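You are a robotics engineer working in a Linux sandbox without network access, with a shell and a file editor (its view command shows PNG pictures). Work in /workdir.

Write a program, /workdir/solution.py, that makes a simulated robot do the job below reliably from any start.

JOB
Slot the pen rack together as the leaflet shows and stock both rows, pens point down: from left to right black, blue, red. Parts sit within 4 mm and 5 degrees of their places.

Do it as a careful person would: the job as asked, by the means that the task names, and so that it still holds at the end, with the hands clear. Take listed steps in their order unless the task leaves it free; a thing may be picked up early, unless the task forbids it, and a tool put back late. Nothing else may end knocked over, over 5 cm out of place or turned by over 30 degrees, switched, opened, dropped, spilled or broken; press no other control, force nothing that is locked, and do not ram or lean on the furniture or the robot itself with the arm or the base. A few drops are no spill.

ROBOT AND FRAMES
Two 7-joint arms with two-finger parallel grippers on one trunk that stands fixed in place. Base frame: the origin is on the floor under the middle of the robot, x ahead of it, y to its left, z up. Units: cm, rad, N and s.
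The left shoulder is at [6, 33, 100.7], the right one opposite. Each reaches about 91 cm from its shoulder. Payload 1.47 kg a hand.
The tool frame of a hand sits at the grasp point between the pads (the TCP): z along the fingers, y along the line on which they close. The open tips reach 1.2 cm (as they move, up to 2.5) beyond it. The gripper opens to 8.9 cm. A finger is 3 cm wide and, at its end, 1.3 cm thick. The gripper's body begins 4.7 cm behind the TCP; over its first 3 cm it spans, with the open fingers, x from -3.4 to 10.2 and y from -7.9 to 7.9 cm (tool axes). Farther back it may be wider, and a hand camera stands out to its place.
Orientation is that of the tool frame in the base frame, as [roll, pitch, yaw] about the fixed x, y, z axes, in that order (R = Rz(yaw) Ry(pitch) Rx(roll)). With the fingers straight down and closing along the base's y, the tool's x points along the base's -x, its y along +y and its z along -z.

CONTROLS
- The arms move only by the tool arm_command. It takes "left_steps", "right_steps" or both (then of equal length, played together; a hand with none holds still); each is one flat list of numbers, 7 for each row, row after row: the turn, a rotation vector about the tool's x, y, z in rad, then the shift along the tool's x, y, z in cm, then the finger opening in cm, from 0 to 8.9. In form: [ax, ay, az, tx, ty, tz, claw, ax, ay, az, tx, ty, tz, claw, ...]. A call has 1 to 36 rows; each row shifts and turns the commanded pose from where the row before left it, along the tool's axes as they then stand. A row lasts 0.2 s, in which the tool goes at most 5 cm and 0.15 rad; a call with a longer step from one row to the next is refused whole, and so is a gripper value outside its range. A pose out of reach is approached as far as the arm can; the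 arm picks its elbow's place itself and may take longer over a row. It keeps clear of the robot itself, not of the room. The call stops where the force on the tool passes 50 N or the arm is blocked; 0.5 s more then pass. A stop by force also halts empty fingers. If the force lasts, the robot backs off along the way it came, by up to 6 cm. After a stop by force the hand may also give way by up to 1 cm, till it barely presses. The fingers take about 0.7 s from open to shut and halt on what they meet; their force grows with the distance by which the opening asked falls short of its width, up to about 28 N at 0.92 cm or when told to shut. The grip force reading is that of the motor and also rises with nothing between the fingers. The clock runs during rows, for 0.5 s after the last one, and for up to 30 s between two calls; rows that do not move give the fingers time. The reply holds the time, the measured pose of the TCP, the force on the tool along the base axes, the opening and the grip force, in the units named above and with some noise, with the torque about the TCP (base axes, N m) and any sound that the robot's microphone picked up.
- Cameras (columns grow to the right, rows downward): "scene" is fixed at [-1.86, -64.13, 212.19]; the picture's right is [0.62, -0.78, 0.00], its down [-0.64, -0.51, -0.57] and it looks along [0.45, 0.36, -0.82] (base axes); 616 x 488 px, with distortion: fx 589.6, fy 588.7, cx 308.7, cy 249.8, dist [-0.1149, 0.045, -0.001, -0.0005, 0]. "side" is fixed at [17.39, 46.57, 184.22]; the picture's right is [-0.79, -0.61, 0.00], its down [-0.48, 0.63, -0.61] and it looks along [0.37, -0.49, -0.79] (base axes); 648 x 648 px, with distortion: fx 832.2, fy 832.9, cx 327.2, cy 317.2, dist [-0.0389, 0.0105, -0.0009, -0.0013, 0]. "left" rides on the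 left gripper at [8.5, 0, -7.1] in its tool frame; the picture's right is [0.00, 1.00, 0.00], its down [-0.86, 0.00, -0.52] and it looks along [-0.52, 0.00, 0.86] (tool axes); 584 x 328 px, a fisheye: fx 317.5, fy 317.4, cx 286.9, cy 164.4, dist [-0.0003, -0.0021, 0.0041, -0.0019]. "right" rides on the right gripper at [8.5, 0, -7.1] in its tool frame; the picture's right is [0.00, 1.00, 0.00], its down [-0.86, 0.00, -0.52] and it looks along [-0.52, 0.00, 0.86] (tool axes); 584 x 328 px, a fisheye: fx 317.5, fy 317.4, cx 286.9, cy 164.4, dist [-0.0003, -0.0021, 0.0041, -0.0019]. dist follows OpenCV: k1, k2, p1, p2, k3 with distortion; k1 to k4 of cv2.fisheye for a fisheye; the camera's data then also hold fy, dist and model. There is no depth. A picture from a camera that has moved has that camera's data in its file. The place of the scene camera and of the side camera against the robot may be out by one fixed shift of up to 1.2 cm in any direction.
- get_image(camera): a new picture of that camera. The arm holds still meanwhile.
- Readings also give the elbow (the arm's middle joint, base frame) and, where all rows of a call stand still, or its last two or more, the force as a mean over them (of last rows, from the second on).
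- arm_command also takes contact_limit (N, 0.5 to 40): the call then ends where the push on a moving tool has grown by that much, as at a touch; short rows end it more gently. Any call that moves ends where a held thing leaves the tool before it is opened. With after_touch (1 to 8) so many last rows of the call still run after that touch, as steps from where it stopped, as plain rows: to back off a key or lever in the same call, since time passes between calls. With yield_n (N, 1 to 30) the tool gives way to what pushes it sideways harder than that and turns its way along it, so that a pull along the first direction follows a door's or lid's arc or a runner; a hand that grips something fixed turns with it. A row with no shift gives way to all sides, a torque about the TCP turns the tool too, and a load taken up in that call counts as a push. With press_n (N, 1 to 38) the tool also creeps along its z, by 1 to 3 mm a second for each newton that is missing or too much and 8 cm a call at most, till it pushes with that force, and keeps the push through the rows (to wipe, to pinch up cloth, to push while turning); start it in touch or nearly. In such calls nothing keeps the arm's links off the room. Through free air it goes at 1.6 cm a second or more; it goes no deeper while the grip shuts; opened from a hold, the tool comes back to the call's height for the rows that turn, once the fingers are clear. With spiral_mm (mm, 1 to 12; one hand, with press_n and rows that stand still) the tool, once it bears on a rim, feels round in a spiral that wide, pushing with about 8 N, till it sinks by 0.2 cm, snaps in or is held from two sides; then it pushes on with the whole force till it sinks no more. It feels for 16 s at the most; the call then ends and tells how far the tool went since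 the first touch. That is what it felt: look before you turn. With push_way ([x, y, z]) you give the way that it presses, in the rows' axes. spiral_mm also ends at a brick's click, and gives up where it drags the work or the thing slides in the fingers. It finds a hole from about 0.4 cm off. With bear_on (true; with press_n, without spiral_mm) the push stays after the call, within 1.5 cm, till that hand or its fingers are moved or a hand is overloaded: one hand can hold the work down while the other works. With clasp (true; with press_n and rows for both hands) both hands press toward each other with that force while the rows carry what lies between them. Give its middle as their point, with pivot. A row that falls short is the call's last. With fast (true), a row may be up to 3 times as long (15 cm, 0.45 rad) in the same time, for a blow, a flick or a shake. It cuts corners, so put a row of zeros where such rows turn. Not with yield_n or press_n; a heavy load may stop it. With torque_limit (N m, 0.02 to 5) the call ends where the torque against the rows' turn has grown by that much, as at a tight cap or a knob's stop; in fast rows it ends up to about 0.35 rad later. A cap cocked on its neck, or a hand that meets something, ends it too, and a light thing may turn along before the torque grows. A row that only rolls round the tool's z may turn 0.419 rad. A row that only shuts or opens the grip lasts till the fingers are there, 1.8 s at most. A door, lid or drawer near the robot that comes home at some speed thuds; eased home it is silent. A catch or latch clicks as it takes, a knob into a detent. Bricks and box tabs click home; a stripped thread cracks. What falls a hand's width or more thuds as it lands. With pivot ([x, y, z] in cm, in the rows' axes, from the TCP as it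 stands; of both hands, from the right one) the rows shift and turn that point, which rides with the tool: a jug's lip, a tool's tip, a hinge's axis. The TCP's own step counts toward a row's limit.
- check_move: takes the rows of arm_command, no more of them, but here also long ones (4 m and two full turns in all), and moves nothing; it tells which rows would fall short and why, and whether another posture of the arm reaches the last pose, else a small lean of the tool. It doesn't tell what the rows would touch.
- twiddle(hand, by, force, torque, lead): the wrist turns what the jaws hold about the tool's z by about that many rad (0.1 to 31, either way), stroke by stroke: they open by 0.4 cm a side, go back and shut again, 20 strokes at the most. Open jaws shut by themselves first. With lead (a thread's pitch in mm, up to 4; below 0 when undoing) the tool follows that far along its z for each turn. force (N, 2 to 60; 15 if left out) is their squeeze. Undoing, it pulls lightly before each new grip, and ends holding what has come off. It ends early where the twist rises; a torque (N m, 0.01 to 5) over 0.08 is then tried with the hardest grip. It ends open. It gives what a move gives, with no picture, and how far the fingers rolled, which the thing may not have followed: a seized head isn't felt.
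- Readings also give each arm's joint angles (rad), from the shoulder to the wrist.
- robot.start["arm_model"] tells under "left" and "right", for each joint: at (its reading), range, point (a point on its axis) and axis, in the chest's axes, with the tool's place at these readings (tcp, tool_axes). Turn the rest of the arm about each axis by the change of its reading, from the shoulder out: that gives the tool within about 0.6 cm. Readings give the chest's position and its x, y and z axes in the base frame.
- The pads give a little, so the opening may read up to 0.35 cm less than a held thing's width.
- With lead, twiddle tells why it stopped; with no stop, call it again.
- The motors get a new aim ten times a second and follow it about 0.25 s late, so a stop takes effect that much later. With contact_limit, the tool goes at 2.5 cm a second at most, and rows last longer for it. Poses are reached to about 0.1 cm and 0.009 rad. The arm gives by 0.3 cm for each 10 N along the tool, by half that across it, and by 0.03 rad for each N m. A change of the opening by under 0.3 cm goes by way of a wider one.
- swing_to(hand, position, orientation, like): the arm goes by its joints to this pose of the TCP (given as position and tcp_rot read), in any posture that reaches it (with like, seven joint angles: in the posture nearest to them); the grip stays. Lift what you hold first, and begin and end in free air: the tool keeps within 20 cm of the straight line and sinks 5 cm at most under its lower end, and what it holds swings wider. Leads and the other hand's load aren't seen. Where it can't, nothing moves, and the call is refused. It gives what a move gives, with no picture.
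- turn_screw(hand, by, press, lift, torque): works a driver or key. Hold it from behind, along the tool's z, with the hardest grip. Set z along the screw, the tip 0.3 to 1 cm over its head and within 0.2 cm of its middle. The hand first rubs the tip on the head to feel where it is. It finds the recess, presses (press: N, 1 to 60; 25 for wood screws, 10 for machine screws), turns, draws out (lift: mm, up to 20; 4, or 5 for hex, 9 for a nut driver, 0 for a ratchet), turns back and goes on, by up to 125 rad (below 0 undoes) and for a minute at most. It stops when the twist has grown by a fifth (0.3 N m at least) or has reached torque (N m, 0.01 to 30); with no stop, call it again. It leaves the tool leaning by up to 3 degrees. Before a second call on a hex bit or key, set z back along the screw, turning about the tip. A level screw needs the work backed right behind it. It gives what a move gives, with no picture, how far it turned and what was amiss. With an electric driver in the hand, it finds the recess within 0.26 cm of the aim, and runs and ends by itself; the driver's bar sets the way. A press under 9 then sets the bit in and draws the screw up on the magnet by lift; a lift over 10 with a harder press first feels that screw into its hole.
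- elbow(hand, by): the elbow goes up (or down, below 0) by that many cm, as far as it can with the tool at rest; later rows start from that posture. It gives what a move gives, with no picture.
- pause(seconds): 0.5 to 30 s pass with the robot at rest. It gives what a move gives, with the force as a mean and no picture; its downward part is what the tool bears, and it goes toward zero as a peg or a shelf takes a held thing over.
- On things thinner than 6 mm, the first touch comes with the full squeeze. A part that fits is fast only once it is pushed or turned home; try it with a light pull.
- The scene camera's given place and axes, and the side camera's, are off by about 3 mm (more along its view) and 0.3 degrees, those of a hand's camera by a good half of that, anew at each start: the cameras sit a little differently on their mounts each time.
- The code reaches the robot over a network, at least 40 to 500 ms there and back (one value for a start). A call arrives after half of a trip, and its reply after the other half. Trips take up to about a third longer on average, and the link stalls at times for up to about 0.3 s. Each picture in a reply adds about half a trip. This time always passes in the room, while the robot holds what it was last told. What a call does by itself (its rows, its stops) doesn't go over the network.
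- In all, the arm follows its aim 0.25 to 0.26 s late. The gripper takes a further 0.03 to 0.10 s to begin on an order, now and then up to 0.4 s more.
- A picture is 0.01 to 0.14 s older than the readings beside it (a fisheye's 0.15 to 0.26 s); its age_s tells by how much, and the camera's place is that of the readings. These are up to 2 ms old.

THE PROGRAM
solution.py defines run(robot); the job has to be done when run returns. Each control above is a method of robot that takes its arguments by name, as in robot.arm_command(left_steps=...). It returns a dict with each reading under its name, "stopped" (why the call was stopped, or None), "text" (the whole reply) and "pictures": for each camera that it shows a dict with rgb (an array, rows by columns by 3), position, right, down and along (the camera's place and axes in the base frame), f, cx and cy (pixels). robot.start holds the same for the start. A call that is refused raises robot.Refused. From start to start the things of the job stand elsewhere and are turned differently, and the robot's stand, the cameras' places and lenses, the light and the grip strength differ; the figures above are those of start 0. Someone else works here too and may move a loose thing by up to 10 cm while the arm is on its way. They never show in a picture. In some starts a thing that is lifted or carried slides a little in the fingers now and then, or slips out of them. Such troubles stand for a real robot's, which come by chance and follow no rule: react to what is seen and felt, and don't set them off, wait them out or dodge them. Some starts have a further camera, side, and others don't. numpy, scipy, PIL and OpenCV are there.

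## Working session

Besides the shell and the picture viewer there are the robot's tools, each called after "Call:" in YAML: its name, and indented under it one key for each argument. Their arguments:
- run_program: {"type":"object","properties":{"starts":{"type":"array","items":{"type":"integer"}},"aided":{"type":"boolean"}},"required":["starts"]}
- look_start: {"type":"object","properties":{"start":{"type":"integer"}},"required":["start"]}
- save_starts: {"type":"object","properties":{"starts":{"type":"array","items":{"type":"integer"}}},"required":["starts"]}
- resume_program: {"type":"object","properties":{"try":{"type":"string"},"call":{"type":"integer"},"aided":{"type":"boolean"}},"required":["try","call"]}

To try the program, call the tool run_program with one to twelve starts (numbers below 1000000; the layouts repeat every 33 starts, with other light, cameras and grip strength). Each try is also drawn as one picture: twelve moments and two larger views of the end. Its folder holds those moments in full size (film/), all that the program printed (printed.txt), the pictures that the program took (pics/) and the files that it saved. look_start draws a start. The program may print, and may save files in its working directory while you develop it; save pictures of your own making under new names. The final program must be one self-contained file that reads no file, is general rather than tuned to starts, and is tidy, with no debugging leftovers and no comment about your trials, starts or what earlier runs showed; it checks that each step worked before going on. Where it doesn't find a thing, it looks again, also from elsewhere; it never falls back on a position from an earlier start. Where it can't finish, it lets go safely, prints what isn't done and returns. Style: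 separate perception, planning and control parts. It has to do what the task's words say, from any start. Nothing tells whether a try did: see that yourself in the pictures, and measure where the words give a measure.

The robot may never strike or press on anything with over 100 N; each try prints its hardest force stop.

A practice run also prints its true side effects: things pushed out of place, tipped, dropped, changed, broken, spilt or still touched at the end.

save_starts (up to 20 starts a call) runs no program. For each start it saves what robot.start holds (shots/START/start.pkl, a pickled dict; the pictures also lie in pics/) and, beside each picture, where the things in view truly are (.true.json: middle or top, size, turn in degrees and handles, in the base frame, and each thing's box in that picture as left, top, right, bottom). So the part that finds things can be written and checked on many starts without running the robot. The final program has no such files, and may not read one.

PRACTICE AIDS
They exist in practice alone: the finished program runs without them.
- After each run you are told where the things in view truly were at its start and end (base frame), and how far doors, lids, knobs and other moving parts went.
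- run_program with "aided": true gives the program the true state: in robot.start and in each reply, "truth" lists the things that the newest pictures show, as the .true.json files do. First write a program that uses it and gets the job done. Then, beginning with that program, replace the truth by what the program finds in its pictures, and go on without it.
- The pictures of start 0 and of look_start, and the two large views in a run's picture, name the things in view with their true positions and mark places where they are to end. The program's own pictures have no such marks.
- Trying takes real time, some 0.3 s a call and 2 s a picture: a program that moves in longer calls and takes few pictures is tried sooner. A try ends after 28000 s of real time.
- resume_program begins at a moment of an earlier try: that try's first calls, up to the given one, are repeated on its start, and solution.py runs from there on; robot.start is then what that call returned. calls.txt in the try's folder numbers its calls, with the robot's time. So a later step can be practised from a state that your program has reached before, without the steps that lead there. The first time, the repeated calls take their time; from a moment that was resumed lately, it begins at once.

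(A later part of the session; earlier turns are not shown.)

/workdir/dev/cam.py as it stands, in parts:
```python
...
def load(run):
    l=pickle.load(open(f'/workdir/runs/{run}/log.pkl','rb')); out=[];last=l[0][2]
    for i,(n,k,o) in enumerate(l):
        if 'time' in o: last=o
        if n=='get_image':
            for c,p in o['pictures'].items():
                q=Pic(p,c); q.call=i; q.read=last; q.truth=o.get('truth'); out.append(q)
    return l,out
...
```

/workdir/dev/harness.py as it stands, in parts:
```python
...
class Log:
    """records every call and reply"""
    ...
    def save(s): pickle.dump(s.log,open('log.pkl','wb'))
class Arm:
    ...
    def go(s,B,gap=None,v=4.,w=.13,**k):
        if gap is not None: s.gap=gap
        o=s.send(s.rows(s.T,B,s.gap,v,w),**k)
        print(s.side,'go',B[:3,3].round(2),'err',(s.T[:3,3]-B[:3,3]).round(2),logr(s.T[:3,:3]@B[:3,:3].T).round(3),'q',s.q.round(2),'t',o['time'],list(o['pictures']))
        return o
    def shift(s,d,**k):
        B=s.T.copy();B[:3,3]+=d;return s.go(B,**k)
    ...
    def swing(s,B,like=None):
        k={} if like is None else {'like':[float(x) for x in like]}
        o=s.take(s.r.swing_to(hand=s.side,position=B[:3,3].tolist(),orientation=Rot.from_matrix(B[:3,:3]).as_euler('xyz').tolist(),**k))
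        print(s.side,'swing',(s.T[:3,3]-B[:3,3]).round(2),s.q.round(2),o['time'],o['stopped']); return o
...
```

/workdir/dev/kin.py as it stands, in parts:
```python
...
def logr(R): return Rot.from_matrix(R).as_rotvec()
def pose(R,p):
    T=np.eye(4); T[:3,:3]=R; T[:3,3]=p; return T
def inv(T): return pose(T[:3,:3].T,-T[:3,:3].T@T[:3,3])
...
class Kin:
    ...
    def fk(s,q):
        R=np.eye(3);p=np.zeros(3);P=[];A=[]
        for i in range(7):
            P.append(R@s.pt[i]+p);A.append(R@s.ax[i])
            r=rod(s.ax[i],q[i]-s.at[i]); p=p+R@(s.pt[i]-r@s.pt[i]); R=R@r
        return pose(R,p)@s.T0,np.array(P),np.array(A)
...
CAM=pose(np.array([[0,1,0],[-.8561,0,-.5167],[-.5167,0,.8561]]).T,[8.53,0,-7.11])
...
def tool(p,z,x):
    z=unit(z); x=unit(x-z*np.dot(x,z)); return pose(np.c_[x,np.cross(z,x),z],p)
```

View /workdir/v/a.png

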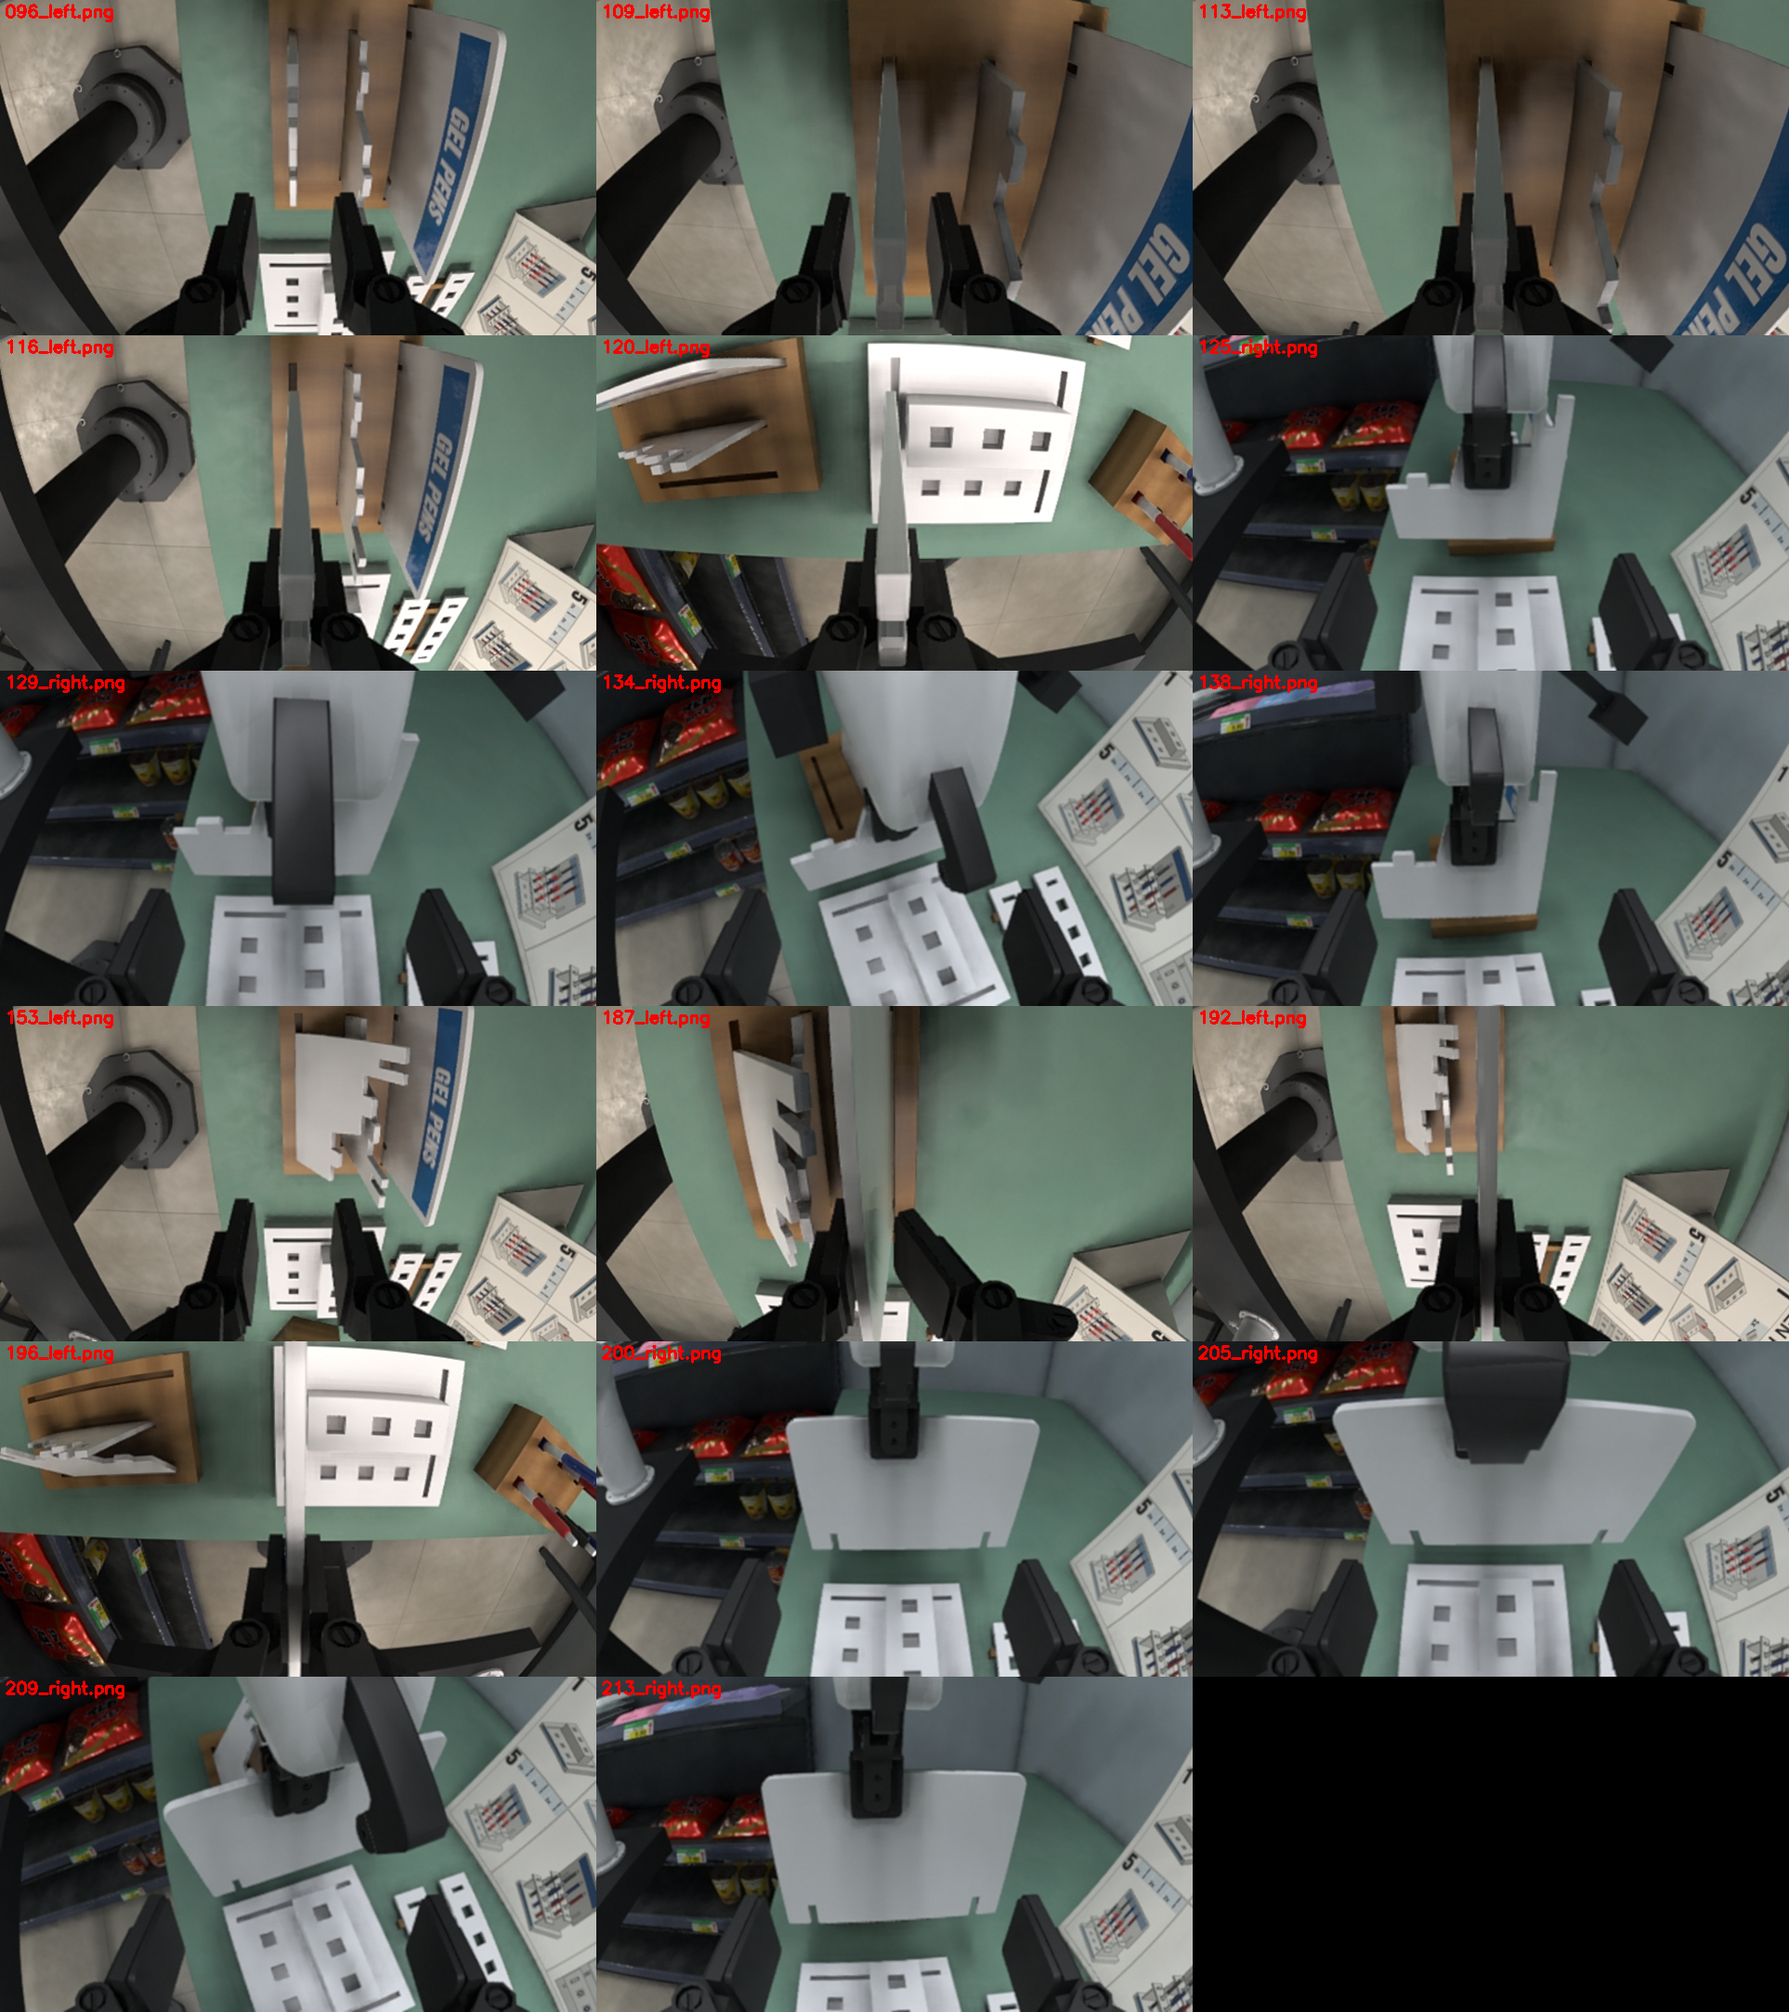

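```bash
cd /workdir; cat > dev/t3.py <<'E'
from cam import *
l,P=load('006_start1')
k=Kin(l[0][2],'left')
np.set_printoptions(precision=4,suppress=True,linewidth=170)
for i,(n,a,o) in enumerate(l[:46]):
    if 'time' in o and n!='start':
        q=np.array(o['left_joint angles']); T=k.fk(q)[0]
        print(i,n[:5],o['time'],o['left_position'],o['left_tcp_rot'],q,(T[:3,3]-o['left_position']).round(2))
for i,p in enumerate(P):
    r=p.read; T=pose(Rot.from_euler('xyz',r[p.name+'_tcp_rot']).as_matrix(),r[p.name+'_position']); D=inv(T)@p.T
    kk=Kin(l[0][2],p.name); F=kk.fk(r[p.name+'_joint angles'])[0]
    print(i,p.name,p.T[:3,3],'in tool',D[:3,3].round(2),np.degrees(logr(CAM[:3,:3].T@D[:3,:3])).round(2),'world',(p.T[:3,3]-(T@CAM)[:3,3]).round(2),'fk',(F[:3,3]-T[:3,3]).round(2))
E
python3 dev/t3.py
```

```text
1 arm_c 1.1 [43.32, 26.51, 112.95] [-3.141, 0.0, -3.141] [ 1.127 -0.456 -0.71   1.883 -0.291  1.613 -2.683] [ 0.    0.05 -0.02]
2 swing 5.3 [55.05, 25.02, 105.02] [-3.14, 0.0, 0.004] [ 0.195  0.059 -0.035  1.733  0.     1.351  0.164] [-0.01  0.05 -0.02]
3 swing 9.2 [55.03, 25.01, 105.02] [-3.14, 0.0, 0.002] [ 0.197  0.058 -0.035  1.733  0.     1.351  0.162] [-0.01 -0.03  0.02]
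4 arm_c 12.4 [61.4, 2.2, 90.07] [3.14, -0.265, -0.002] [ 0.483  0.456  0.07   1.7   -0.236  0.773  0.691] [-0.04  0.02 -0.1 ]
5 pause 13.7 [61.39, 2.19, 90.06] [3.14, -0.264, -0.002] [ 0.483  0.456  0.07   1.7   -0.236  0.773  0.691] [-0.03  0.03 -0.09]
6 pause 15.0 [61.39, 2.19, 90.06] [3.14, -0.264, -0.002] [ 0.483  0.456  0.07   1.7   -0.236  0.773  0.691] [-0.03  0.03 -0.09]
7 pause 16.3 [61.39, 2.19, 90.06] [3.14, -0.264, -0.002] [ 0.483  0.456  0.07   1.7   -0.236  0.773  0.691] [-0.03  0.03 -0.09]
8 pause 17.6 [61.39, 2.19, 90.06] [3.14, -0.264, -0.002] [ 0.483  0.456  0.07   1.7   -0.236  0.773  0.691] [-0.03  0.03 -0.09]
9 arm_c 19.4 [61.12, 1.97, 89.92] [3.14, -0.264, -0.002] [ 0.489  0.454  0.07   1.705 -0.239  0.768  0.7  ] [ 0.02 -0.06  0.01]
10 pause 20.7 [61.12, 1.97, 89.92] [3.14, -0.264, -0.002] [ 0.489  0.454  0.07   1.705 -0.239  0.768  0.7  ] [ 0.02 -0.06  0.01]
11 pause 22.0 [61.12, 1.97, 89.92] [3.14, -0.264, -0.002] [ 0.489  0.454  0.07   1.705 -0.239  0.768  0.7  ] [ 0.02 -0.06  0.01]
12 arm_c 23.1 [61.21, 1.9, 90.02] [-3.14, -0.256, -0.004] [ 0.489  0.461  0.072  1.689 -0.236  0.787  0.695] [-0.04 -0.06 -0.04]
13 pause 24.4 [61.21, 1.91, 90.03] [-3.138, -0.256, -0.004] [ 0.489  0.461  0.07   1.688 -0.236  0.787  0.695] [ 0.05  0.02 -0.  ]
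14 pause 25.7 [61.21, 1.91, 90.02] [-3.138, -0.256, -0.004] [ 0.489  0.461  0.072  1.688 -0.236  0.787  0.695] [-0.01 -0.09  0.01]
15 arm_c 26.7 [61.25, 1.95, 89.97] [3.14, -0.264, 0.007] [ 0.49   0.457  0.066  1.698 -0.239  0.773  0.707] [0.09 0.1  0.03]
16 pause 28.0 [61.25, 1.94, 89.98] [3.14, -0.264, 0.007] [ 0.49   0.457  0.066  1.698 -0.239  0.773  0.707] [0.09 0.11 0.02]
17 pause 29.3 [61.25, 1.94, 89.98] [3.14, -0.264, 0.007] [ 0.49   0.457  0.066  1.698 -0.239  0.773  0.707] [0.09 0.11 0.02]
18 arm_c 30.3 [61.25, 1.94, 89.98] [3.14, -0.264, 0.007] [ 0.49   0.457  0.066  1.698 -0.239  0.773  0.707] [0.09 0.11 0.02]
19 pause 31.6 [61.25, 1.94, 89.98] [3.14, -0.264, 0.007] [ 0.49   0.457  0.066  1.698 -0.239  0.773  0.707] [0.09 0.11 0.02]
20 arm_c 32.7 [61.19, 1.85, 89.98] [3.14, -0.265, 0.007] [ 0.492  0.457  0.068  1.698 -0.239  0.775  0.709] [-0.01  0.01 -0.  ]
21 pause 34.0 [61.2, 1.85, 89.98] [3.14, -0.264, 0.007] [ 0.492  0.457  0.068  1.698 -0.239  0.775  0.709] [-0.02  0.01 -0.  ]
22 arm_c 35.0 [61.2, 1.85, 89.98] [3.14, -0.264, 0.007] [ 0.492  0.457  0.068  1.698 -0.239  0.775  0.709] [-0.02  0.01 -0.  ]
23 pause 36.4 [61.19, 1.85, 89.98] [3.14, -0.264, 0.007] [ 0.492  0.457  0.068  1.698 -0.239  0.775  0.709] [-0.01  0.01 -0.  ]
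24 arm_c 37.5 [61.12, 1.76, 90.11] [3.14, -0.265, 0.007] [ 0.494  0.456  0.068  1.696 -0.239  0.777  0.71 ] [ 0.04 -0.02 -0.  ]
25 pause 38.8 [61.12, 1.77, 90.1] [3.14, -0.264, 0.007] [ 0.494  0.456  0.068  1.696 -0.239  0.777  0.71 ] [ 0.04 -0.03  0.01]
26 arm_c 39.8 [61.21, 1.73, 89.95] [3.14, -0.264, 0.007] [ 0.494  0.461  0.068  1.693 -0.239  0.777  0.71 ] [-0.01 -0.01 -0.02]
27 pause 41.1 [61.21, 1.73, 89.98] [3.14, -0.264, 0.007] [ 0.494  0.461  0.068  1.693 -0.239  0.777  0.71 ] [-0.01 -0.01 -0.05]
28 arm_c 42.3 [61.17, 1.63, 89.97] [3.14, -0.264, 0.005] [ 0.496  0.461  0.068  1.693 -0.241  0.777  0.712] [-0.02 -0.01 -0.04]
29 pause 43.6 [61.17, 1.64, 89.97] [3.14, -0.264, 0.007] [ 0.496  0.461  0.068  1.693 -0.241  0.777  0.712] [-0.02 -0.02 -0.04]
30 arm_c 44.7 [61.17, 1.64, 89.85] [3.14, -0.264, 0.007] [ 0.496  0.463  0.068  1.693 -0.241  0.775  0.714] [-0.   -0.04 -0.02]
31 pause 46.0 [61.17, 1.63, 89.87] [3.14, -0.264, 0.007] [ 0.496  0.463  0.068  1.693 -0.241  0.775  0.714] [-0.   -0.03 -0.04]
32 arm_c 47.0 [61.17, 1.63, 89.87] [3.14, -0.264, 0.007] [ 0.496  0.463  0.068  1.693 -0.241  0.775  0.714] [-0.   -0.03 -0.04]
33 pause 48.3 [61.17, 1.63, 89.87] [3.14, -0.264, 0.007] [ 0.496  0.463  0.068  1.693 -0.241  0.775  0.714] [-0.   -0.03 -0.04]
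34 arm_c 49.4 [61.24, 1.72, 89.88] [3.14, -0.264, 0.007] [ 0.494  0.463  0.066  1.693 -0.241  0.775  0.712] [ 0.05  0.1  -0.05]
35 pause 50.8 [61.24, 1.73, 89.88] [3.14, -0.264, 0.007] [ 0.494  0.463  0.066  1.693 -0.241  0.775  0.712] [ 0.05  0.09 -0.05]
36 arm_c 51.8 [61.24, 1.73, 89.88] [3.14, -0.264, 0.007] [ 0.494  0.463  0.066  1.693 -0.241  0.775  0.712] [ 0.05  0.09 -0.05]
37 pause 53.1 [61.24, 1.73, 89.88] [3.14, -0.264, 0.007] [ 0.494  0.463  0.066  1.693 -0.241  0.775  0.712] [ 0.05  0.09 -0.05]
38 arm_c 54.1 [61.15, 1.77, 89.89] [3.14, -0.265, 0.007] [ 0.494  0.459  0.066  1.698 -0.241  0.773  0.712] [ 0.06  0.08 -0.01]
39 pause 55.4 [61.14, 1.77, 89.88] [3.14, -0.264, 0.007] [ 0.494  0.459  0.066  1.698 -0.241  0.773  0.712] [ 0.07  0.08 -0.  ]
40 arm_c 56.5 [61.15, 1.77, 89.88] [3.14, -0.264, 0.007] [ 0.494  0.459  0.066  1.698 -0.241  0.773  0.712] [ 0.06  0.08 -0.  ]
41 pause 57.8 [61.15, 1.77, 89.88] [3.14, -0.264, 0.007] [ 0.494  0.459  0.066  1.698 -0.241  0.773  0.712] [ 0.06  0.08 -0.  ]
42 arm_c 58.8 [61.18, 1.89, 89.91] [3.14, -0.264, 0.007] [ 0.492  0.457  0.066  1.698 -0.239  0.773  0.709] [0.09 0.04 0.09]
43 pause 60.1 [61.19, 1.86, 89.97] [3.14, -0.264, 0.007] [ 0.492  0.457  0.068  1.698 -0.239  0.775  0.709] [-0.01 -0.    0.01]
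45 arm_c 63.3 [62.39, 4.28, 89.68] [3.138, -0.085, 1.042] [ 0.564  0.616 -0.089  1.389 -0.037  1.131  1.55 ] [ 0.05 -0.03  0.06]
0 left [67.52  1.82 99.07] in tool [ 8.48  0.1  -7.13] [-0.04 -0.04 -0.01] world [-0.05 -0.1   0.01] fk [-0.01 -0.    0.01]
1 left [66.29 10.95 97.48] in tool [ 8.36  0.02 -7.13] [-0.01  0.02 -0.01] world [-0.07 -0.15  0.  ] fk [ 0.02 -0.01 -0.01]
2 left [54.71 12.59 96.54] in tool [ 8.42 -0.09 -7.12] [ 0.06 -0.   -0.05] world [-0.02 -0.14  0.01] fk [ 0.02 -0.05  0.08]
3 left [ 61.02  13.48 105.78] in tool [ 8.4  -0.06 -7.15] [-0.03  0.04 -0.08] world [-0.06 -0.14  0.01] fk [-0.   -0.02  0.02]
4 left [72.28  1.68 94.97] in tool [ 8.47  0.11 -7.07] [-0.11  0.01 -0.04] world [-0.06 -0.11 -0.04] fk [ 0.02 -0.03  0.04]
5 left [ 64.26  -4.06 100.09] in tool [ 8.62  0.09 -7.09] [-0.13 -0.05 -0.04] world [-0.03 -0.12  0.  ] fk [0.08 0.03 0.  ]
6 left [58.83 -4.53 99.88] in tool [ 8.61  0.   -7.05] [-0.1   0.07  0.05] world [-0.04 -0.09 -0.04] fk [ 0.02  0.01 -0.  ]
7 left [ 61.34   1.39 105.88] in tool [ 8.55  0.1  -7.09] [-0.02 -0.02  0.04] world [-0.05 -0.08 -0.01] fk [0.02 0.02 0.  ]
8 left [ 57.13  35.99 100.06] in tool [ 8.4  -0.04 -7.11] [-0.03  0.07 -0.04] world [-0.04 -0.13  0.  ] fk [ 0.07 -0.01  0.05]
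9 left [57.1  36.1  89.93] in tool [ 8.4  -0.07 -7.1 ] [-0.04  0.07 -0.03] world [-0.07 -0.13 -0.01] fk [-0.    0.02 -0.03]
10 left [57.1  36.1  89.92] in tool [ 8.39 -0.06 -7.12] [ 0.07  0.05 -0.04] world [-0.06 -0.14  0.01] fk [-0.02  0.02 -0.03]
11 left [ 57.13  36.18 102.2 ] in tool [ 8.41 -0.07 -7.09] [-0.02  0.06 -0.03] world [-0.07 -0.12 -0.02] fk [-0.01 -0.05 -0.02]
12 left [69.58  8.92 99.09] in tool [ 8.45  0.07 -7.1 ] [-0.03  0.01 -0.03] world [-0.08 -0.07 -0.01] fk [ 0.11  0.07 -0.  ]
13 right [ 61.06  -9.35 103.59] in tool [ 8.49 -0.03 -7.07] [0.08 0.04 0.05] world [-0.03  0.03 -0.05] fk [ 0.04 -0.02  0.06]
14 right [ 61.04  -1.93 104.55] in tool [ 8.54 -0.01 -7.08] [ 0.01 -0.04 -0.01] world [-0.    0.03  0.  ] fk [0.04 0.   0.03]
15 right [ 57.    -2.08 108.92] in tool [ 8.5  -0.03 -7.07] [0.02 0.02 0.07] world [-0.02  0.03 -0.04] fk [ 0.02 -0.03  0.06]
16 right [ 60.13 -10.19 103.02] in tool [ 8.54  0.   -7.04] [ 0.02 -0.05  0.02] world [0.01 0.07 0.01] fk [0.01 0.01 0.  ]
17 left [ 57.12  36.02 105.49] in tool [ 8.36 -0.02 -7.17] [ 0.07  0.07 -0.03] world [-0.02 -0.17  0.06] fk [0.03 0.02 0.04]
18 right [67.69  2.03 98.91] in tool [ 8.49 -0.02 -7.12] [-0.03 -0.06 -0.06] world [-0.04  0.02 -0.  ] fk [0.06 0.05 0.06]
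19 right [66.06 -7.02 97.61] in tool [ 8.5  -0.01 -7.08] [-0.1   0.02 -0.01] world [-0.01  0.03 -0.04] fk [ 0.07 -0.03  0.  ]
20 right [54.92 -8.71 96.63] in tool [ 8.5   0.01 -7.07] [-0.12  0.   -0.03] world [ 0.01  0.03 -0.04] fk [ 0.04 -0.1  -0.08]
21 right [ 60.94  -9.61 105.86] in tool [ 8.54  0.01 -7.09] [-0.15  0.06  0.04] world [-0.01 -0.01 -0.02] fk [0.03 0.02 0.09]
22 right [ 64.3    8.06 100.  ] in tool [ 8.52  0.01 -7.1 ] [-0.06 -0.   -0.05] world [ 0.01 -0.02 -0.01] fk [0.03 0.03 0.02]
23 right [ 58.69   8.47 100.07] in tool [ 8.5  -0.02 -7.1 ] [ 0.04 -0.01  0.01] world [-0.01 -0.03 -0.02] fk [-0.01 -0.02 -0.07]
24 left [66.61 35.2  93.79] in tool [ 8.33  0.04 -7.38] [-0.2   0.35  0.22] world [ 0.04 -0.2   0.27] fk [-0.03 -0.   -0.05]
25 left [ 66.45  35.28 108.74] in tool [ 8.4  -0.04 -7.1 ] [-0.02  0.01 -0.08] world [-0.04 -0.13 -0.01] fk [0.03 0.03 0.07]
26 left [ 69.46   8.82 103.19] in tool [ 8.47  0.13 -7.12] [-0.07 -0.01  0.02] world [-0.06 -0.13  0.01] fk [0.07 0.08 0.02]
27 right [ 60.87 -10.4  105.21] in tool [ 8.53  0.02 -7.07] [ 0.06 -0.04 -0.03] world [ 0.02  0.04 -0.01] fk [-0.02  0.1   0.02]
28 right [ 60.93  -2.17 104.6 ] in tool [ 8.54  0.   -7.08] [ 0.05 -0.02 -0.03] world [ 0.    0.03 -0.01] fk [ 0.09 -0.03  0.06]
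29 right [ 57.2   -1.82 108.79] in tool [ 8.52 -0.03 -7.07] [ 0.02 -0.06 -0.04] world [-0.02  0.03 -0.03] fk [ 0.01 -0.03  0.03]
30 right [ 60.18 -10.09 102.91] in tool [ 8.52 -0.03 -7.05] [ 0.05 -0.01  0.06] world [-0.02  0.06 -0.01] fk [ 0.01 -0.01  0.01]
```

```bash
cd /workdir; cat > dev/e3.py <<'E'
def body(r):
    L,R=Arm(r,'left'),Arm(r,'right')
    L.shift([0,0,8]); L.go(pose(L.T[:3,:3],[50,30,108]))
    L.swing(tool([62,14,98],-Z,X),[0.2,0.4,0,1.6,0,1.4,0.2])
    R.swing(tool([62,-36,98],-Z,X),[0,0.4,0,1.6,0,1.4,0])
    def step(row,n,**k):
        print('step',row,k)
        for i in range(n):
            o=r.arm_command(left_steps=row+[8.9],right_steps=row+[8.9],**k)
            print(o['time'],o['left_position'],o['left_tcp_rot'],o['right_position'],o['right_tcp_rot'])
    step([0,0,0,0,0,0],1)
    step([0,0,0,.025,0,0],12)
    step([0,0,0,0,.025,0],12)
    step([0,0,0,0,0,.025],8)
    step([0,0,0,0,0,.5],6)
    step([0,0,.002,0,0,0],10)
    step([.002,0,0,0,0,0],6)
def run(robot):
    r=Log(robot); np.set_printoptions(precision=3,suppress=True,linewidth=150)
    try: body(r)
    finally: r.save()
E
cat dev/kin.py dev/harness.py dev/e3.py > solution.py
```

```text
(no output)
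```

Call:
run_program:
  starts: [1,4]
  aided: true

```text
start 1: the program ran to its end; ended at 68 s after 59 calls; force stops 0; side effects: none; picture: runs/007_start1/film.png
truly, at the start (base frame, cm): side panel middle [57.1, 26.6, 80.8], turned 0.0 degrees; hole plate middle [72.9, -3.1, 75.4], turned -94.0 degrees; side panel middle [61.6, 26.6, 80.8], turned -180.0 degrees; hole plate middle [79.1, -3.5, 75.4], turned -94.0 degrees; header panel middle [66.5, 26.6, 80.8], turned -90.0 degrees; click pen middle [57.8, -13.7, 81.7], turned -115.0 degrees; click pen middle [56.2, -17.5, 81.7], turned -45.0 degrees; click pen middle [54.5, -21.1, 81.7], turned 25.0 degrees; click pen middle [62.2, -15.5, 81.7], turned 95.0 degrees; click pen middle [60.3, -19.4, 81.7], turned 165.0 degrees; click pen middle [58.6, -23.3, 81.7], turned -125.0 degrees; panel holder middle [61.6, 26.6, 75.0], turned -90.0 degrees; pen rack base middle [61.0, 2.0, 76.7], turned -90.0 degrees
truly, at the end (base frame, cm): side panel middle [57.1, 26.6, 80.8], turned 0.0 degrees; hole plate middle [72.9, -3.1, 75.4], turned -94.0 degrees; side panel middle [61.6, 26.6, 80.8], turned -180.0 degrees; hole plate middle [79.1, -3.5, 75.4], turned -94.0 degrees; header panel middle [66.5, 26.6, 80.8], turned -90.0 degrees; click pen middle [57.8, -13.7, 81.7], turned -115.0 degrees; click pen middle [56.2, -17.5, 81.7], turned -45.0 degrees; click pen middle [54.5, -21.1, 81.7], turned 25.0 degrees; click pen middle [62.2, -15.5, 81.7], turned 95.0 degrees; click pen middle [60.3, -19.4, 81.7], turned 165.0 degrees; click pen middle [58.6, -23.3, 81.7], turned -125.0 degrees; pen rack base middle [61.0, 2.0, 76.7], turned -90.0 degrees; panel holder middle [61.6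, 26.6, 75.0], turned -90.0 degrees; pen block middle [58.3, -18.4, 76.5], turned -115.0 degrees; plate rest middle [76.0, -3.3, 74.6], turned -94.0 degrees; leaflet middle [95.8, -6.4, 87.3], turned -86.0 degrees
24, 98.0] [3.138, 0.0, 0.0]
42.3 [62.23, 13.85, 97.81] [3.14, 0.002, -0.003] [62.2, -36.24, 97.87] [3.138, 0.0, 0.0]
43.3 [62.15, 13.72, 97.82] [3.14, 0.002, -0.003] [62.2, -36.25, 97.88] [3.138, 0.0, 0.0]
44.4 [62.16, 13.74, 97.83] [3.14, 0.002, -0.003] [62.3, -36.13, 97.89] [3.138, 0.0, 0.002]
45.4 [62.16, 13.75, 97.72] [3.14, 0.002, -0.003] [62.39, -36.1, 97.9] [3.138, 0.0, 0.0]
step [0, 0, 0, 0, 0, 0.5] {}
46.4 [62.17, 13.71, 97.23] [3.14, 0.002, -0.003] [62.31, -36.04, 97.35] [3.14, 0.0, 0.0]
47.4 [62.18, 13.72, 96.72] [3.14, 0.002, -0.003] [62.34, -36.2, 96.84] [3.138, 0.0, 0.0]
48.5 [62.19, 13.74, 96.27] [3.14, 0.002, -0.003] [62.35, -36.16, 96.36] [3.138, 0.0, 0.0]
49.5 [62.32, 13.67, 95.75] [3.14, 0.002, -0.003] [62.34, -36.15, 95.79] [3.138, 0.0, 0.0]
50.5 [62.24, 13.73, 95.36] [3.14, 0.002, -0.003] [62.24, -36.16, 95.41] [3.138, 0.0, 0.0]
51.6 [62.27, 13.73, 94.87] [3.14, 0.002, -0.003] [62.26, -36.15, 94.78] [3.138, 0.0, 0.0]
step [0, 0, 0.002, 0, 0, 0] {}
52.6 [62.26, 13.73, 94.9] [3.14, 0.002, -0.003] [62.27, -36.16, 94.81] [3.138, 0.0, 0.0]
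53.6 [62.26, 13.73, 94.9] [3.14, 0.002, -0.003] [62.17, -36.12, 94.79] [3.138, 0.0, 0.0]
54.6 [62.26, 13.73, 94.9] [3.14, 0.002, -0.003] [62.17, -36.13, 94.8] [3.138, 0.0, -0.009]
55.6 [62.33, 13.8, 94.93] [3.14, 0.002, -0.003] [62.21, -36.26, 94.82] [3.138, 0.0, -0.009]
56.6 [62.27, 13.71, 94.9] [3.14, 0.002, -0.012] [62.21, -36.25, 94.82] [3.138, 0.0, -0.009]
57.7 [62.27, 13.71, 94.9] [3.14, 0.002, -0.01] [62.21, -36.25, 94.82] [3.138, 0.0, -0.009]
58.7 [62.2, 13.78, 95.02] [3.14, 0.002, -0.01] [62.21, -36.25, 94.82] [3.138, 0.0, -0.009]
59.7 [62.2, 13.78, 94.99] [3.14, 0.002, -0.01] [62.21, -36.25, 94.82] [3.138, 0.0, -0.018]
60.7 [62.28, 13.73, 94.96] [3.14, 0.002, -0.021] [62.21, -36.25, 94.82] [3.138, 0.0, -0.018]
61.8 [62.29, 13.73, 94.98] [3.14, 0.002, -0.02] [62.31, -36.3, 94.91] [3.138, 0.0, -0.018]
step [0.002, 0, 0, 0, 0, 0] {}
62.9 [62.29, 13.74, 94.88] [3.14, 0.002, -0.02] [62.3, -36.29, 94.9] [3.138, 0.0, -0.018]
63.9 [62.29, 13.74, 94.89] [3.14, 0.002, -0.02] [62.3, -36.29, 94.9] [3.138, 0.0, -0.018]
64.9 [62.19, 13.76, 94.93] [-3.135, -0.003, -0.021] [62.22, -36.24, 94.81] [-3.136, -0.005, -0.018]
65.9 [62.18, 13.77, 94.9] [-3.135, -0.002, -0.019] [62.23, -36.24, 94.82] [-3.136, -0.005, -0.018]
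67.0 [62.19, 13.77, 94.79] [-3.135, -0.002, -0.019] [62.29, -36.23, 94.86] [-3.133, 0.004, -0.017]
68.0 [62.25, 13.89, 94.89] [-3.135, -0.003, -0.019] [62.19, -36.2, 94.83] [-3.133, 0.004, -0.017]

start 4: the program ran to its end; ended at 55 s after 59 calls; force stops 0; side effects: none; picture: runs/007_start4/film.png
truly, at the start (base frame, cm): side panel middle [60.6, 28.5, 80.8], turned 19.0 degrees; hole plate middle [81.5, 1.0, 75.4], turned -71.0 degrees; side panel middle [64.8, 30.0, 80.8], turned -161.0 degrees; hole plate middle [87.4, 3.0, 75.4], turned -71.0 degrees; header panel middle [69.4, 31.5, 80.8], turned -71.0 degrees; click pen middle [63.5, -11.6, 81.7], turned -100.0 degrees; click pen middle [63.0, -15.7, 81.7], turned -30.0 degrees; click pen middle [62.3, -19.7, 81.7], turned 40.0 degrees; click pen middle [68.2, -12.2, 81.7], turned 110.0 degrees; click pen middle [67.5, -16.4, 81.7], turned -180.0 degrees; click pen middle [66.9, -20.7, 81.7], turned -110.0 degrees; panel holder middle [64.8, 30.0, 75.0], turned -71.0 degrees; pen rack base middle [66.0, 7.0, 76.7], turned -90.0 degrees
truly, at the end (base frame, cm): side panel middle [60.6, 28.5, 80.8], turned 19.0 degrees; hole plate middle [81.5, 1.0, 75.4], turned -71.0 degrees; side panel middle [64.8, 30.0, 80.8], turned -161.0 degrees; hole plate middle [87.4, 3.0, 75.4], turned -71.0 degrees; header panel middle [69.4, 31.5, 80.8], turned -71.0 degrees; click pen middle [63.5, -11.6, 81.7], turned -100.0 degrees; click pen middle [63.0, -15.7, 81.7], turned -30.0 degrees; click pen middle [62.3, -19.7, 81.7], turned 40.0 degrees; click pen middle [68.2, -12.2, 81.7], turned 110.0 degrees; click pen middle [67.5, -16.4, 81.7], turned -180.0 degrees; click pen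 middle [66.9, -20.7, 81.7], turned -110.0 degrees; pen rack base middle [66.0, 7.0, 76.7], turned -90.0 degrees; panel holder middle [64.8, 30.0, 75.0], turned -71.0 degrees; pen block middle [65.2, -16.0, 76.5], turned -100.0 degrees; plate rest middle [84.5, 2.0, 74.6], turned -71.0 degrees
3.138, 0.0, -0.002]
35.7 [62.26, 13.77, 97.92] [-3.136, -0.002, 0.0] [62.25, -36.26, 97.84] [-3.138, 0.0, -0.002]
36.5 [62.29, 13.68, 97.81] [-3.134, 0.0, 0.0] [62.24, -36.26, 97.84] [-3.138, 0.0, -0.002]
37.3 [62.26, 13.78, 97.81] [-3.136, -0.001, 0.0] [62.25, -36.26, 97.84] [-3.138, 0.0, -0.002]
step [0, 0, 0, 0, 0, 0.5] {}
38.2 [62.27, 13.76, 97.32] [-3.136, -0.001, 0.0] [62.24, -36.26, 97.33] [-3.138, 0.002, -0.002]
39.0 [62.18, 13.69, 96.84] [-3.14, -0.002, 0.0] [62.26, -36.27, 96.87] [-3.138, 0.0, -0.002]
39.8 [62.2, 13.77, 96.34] [3.142, -0.004, 0.001] [62.26, -36.27, 96.36] [-3.138, 0.0, -0.002]
40.6 [62.2, 13.79, 95.81] [3.142, -0.002, 0.001] [62.25, -36.26, 95.9] [-3.138, 0.002, -0.002]
41.4 [62.24, 13.78, 95.33] [3.142, -0.004, 0.001] [62.28, -36.26, 95.39] [-3.138, 0.0, -0.002]
42.2 [62.25, 13.79, 94.79] [3.142, -0.004, 0.001] [62.28, -36.26, 94.87] [-3.138, 0.0, -0.002]
step [0, 0, 0.002, 0, 0, 0] {}
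43.1 [62.25, 13.79, 94.81] [3.142, -0.004, 0.001] [62.28, -36.26, 94.88] [-3.138, 0.0, -0.002]
43.9 [62.25, 13.79, 94.81] [3.142, -0.004, 0.001] [62.29, -36.27, 94.88] [-3.138, 0.0, -0.002]
44.7 [62.25, 13.78, 94.81] [-3.142, -0.004, -0.007] [62.29, -36.26, 94.88] [-3.138, 0.0, -0.002]
45.5 [62.25, 13.79, 94.81] [-3.142, -0.004, -0.007] [62.28, -36.26, 94.88] [-3.138, 0.0, -0.011]
46.4 [62.25, 13.79, 94.81] [-3.142, -0.004, -0.007] [62.28, -36.26, 94.88] [-3.138, 0.0, -0.011]
47.2 [62.25, 13.79, 94.81] [-3.142, -0.004, -0.007] [62.24, -36.18, 94.88] [-3.138, 0.0, -0.011]
48.0 [62.25, 13.79, 94.81] [-3.142, -0.004, -0.007] [62.24, -36.19, 94.88] [-3.138, 0.0, -0.011]
48.9 [62.25, 13.78, 94.81] [-3.141, -0.003, -0.017] [62.24, -36.19, 94.88] [-3.138, 0.0, -0.011]
49.7 [62.25, 13.79, 94.81] [-3.141, -0.003, -0.016] [62.24, -36.19, 94.89] [-3.138, 0.0, -0.019]
50.5 [62.25, 13.79, 94.81] [-3.141, -0.003, -0.016] [62.24, -36.19, 94.89] [-3.138, 0.0, -0.019]
step [0.002, 0, 0, 0, 0, 0] {}
51.3 [62.25, 13.78, 94.81] [-3.141, -0.003, -0.016] [62.24, -36.19, 94.88] [-3.138, 0.0, -0.019]
52.1 [62.25, 13.78, 94.78] [-3.135, 0.002, -0.016] [62.24, -36.19, 94.89] [-3.138, 0.0, -0.019]
53.0 [62.26, 13.78, 94.81] [-3.135, 0.002, -0.016] [62.24, -36.19, 94.89] [-3.138, 0.0, -0.019]
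53.8 [62.25, 13.77, 94.91] [-3.135, 0.002, -0.016] [62.23, -36.19, 94.77] [-3.138, 0.0, -0.019]
54.6 [62.24, 13.77, 94.9] [-3.135, 0.002, -0.016] [62.23, -36.19, 94.77] [-3.138, 0.0, -0.019]
55.4 [62.24, 13.77, 94.9] [-3.135, 0.002, -0.016] [62.24, -36.2, 94.78] [-3.131, 0.005, -0.019]
```

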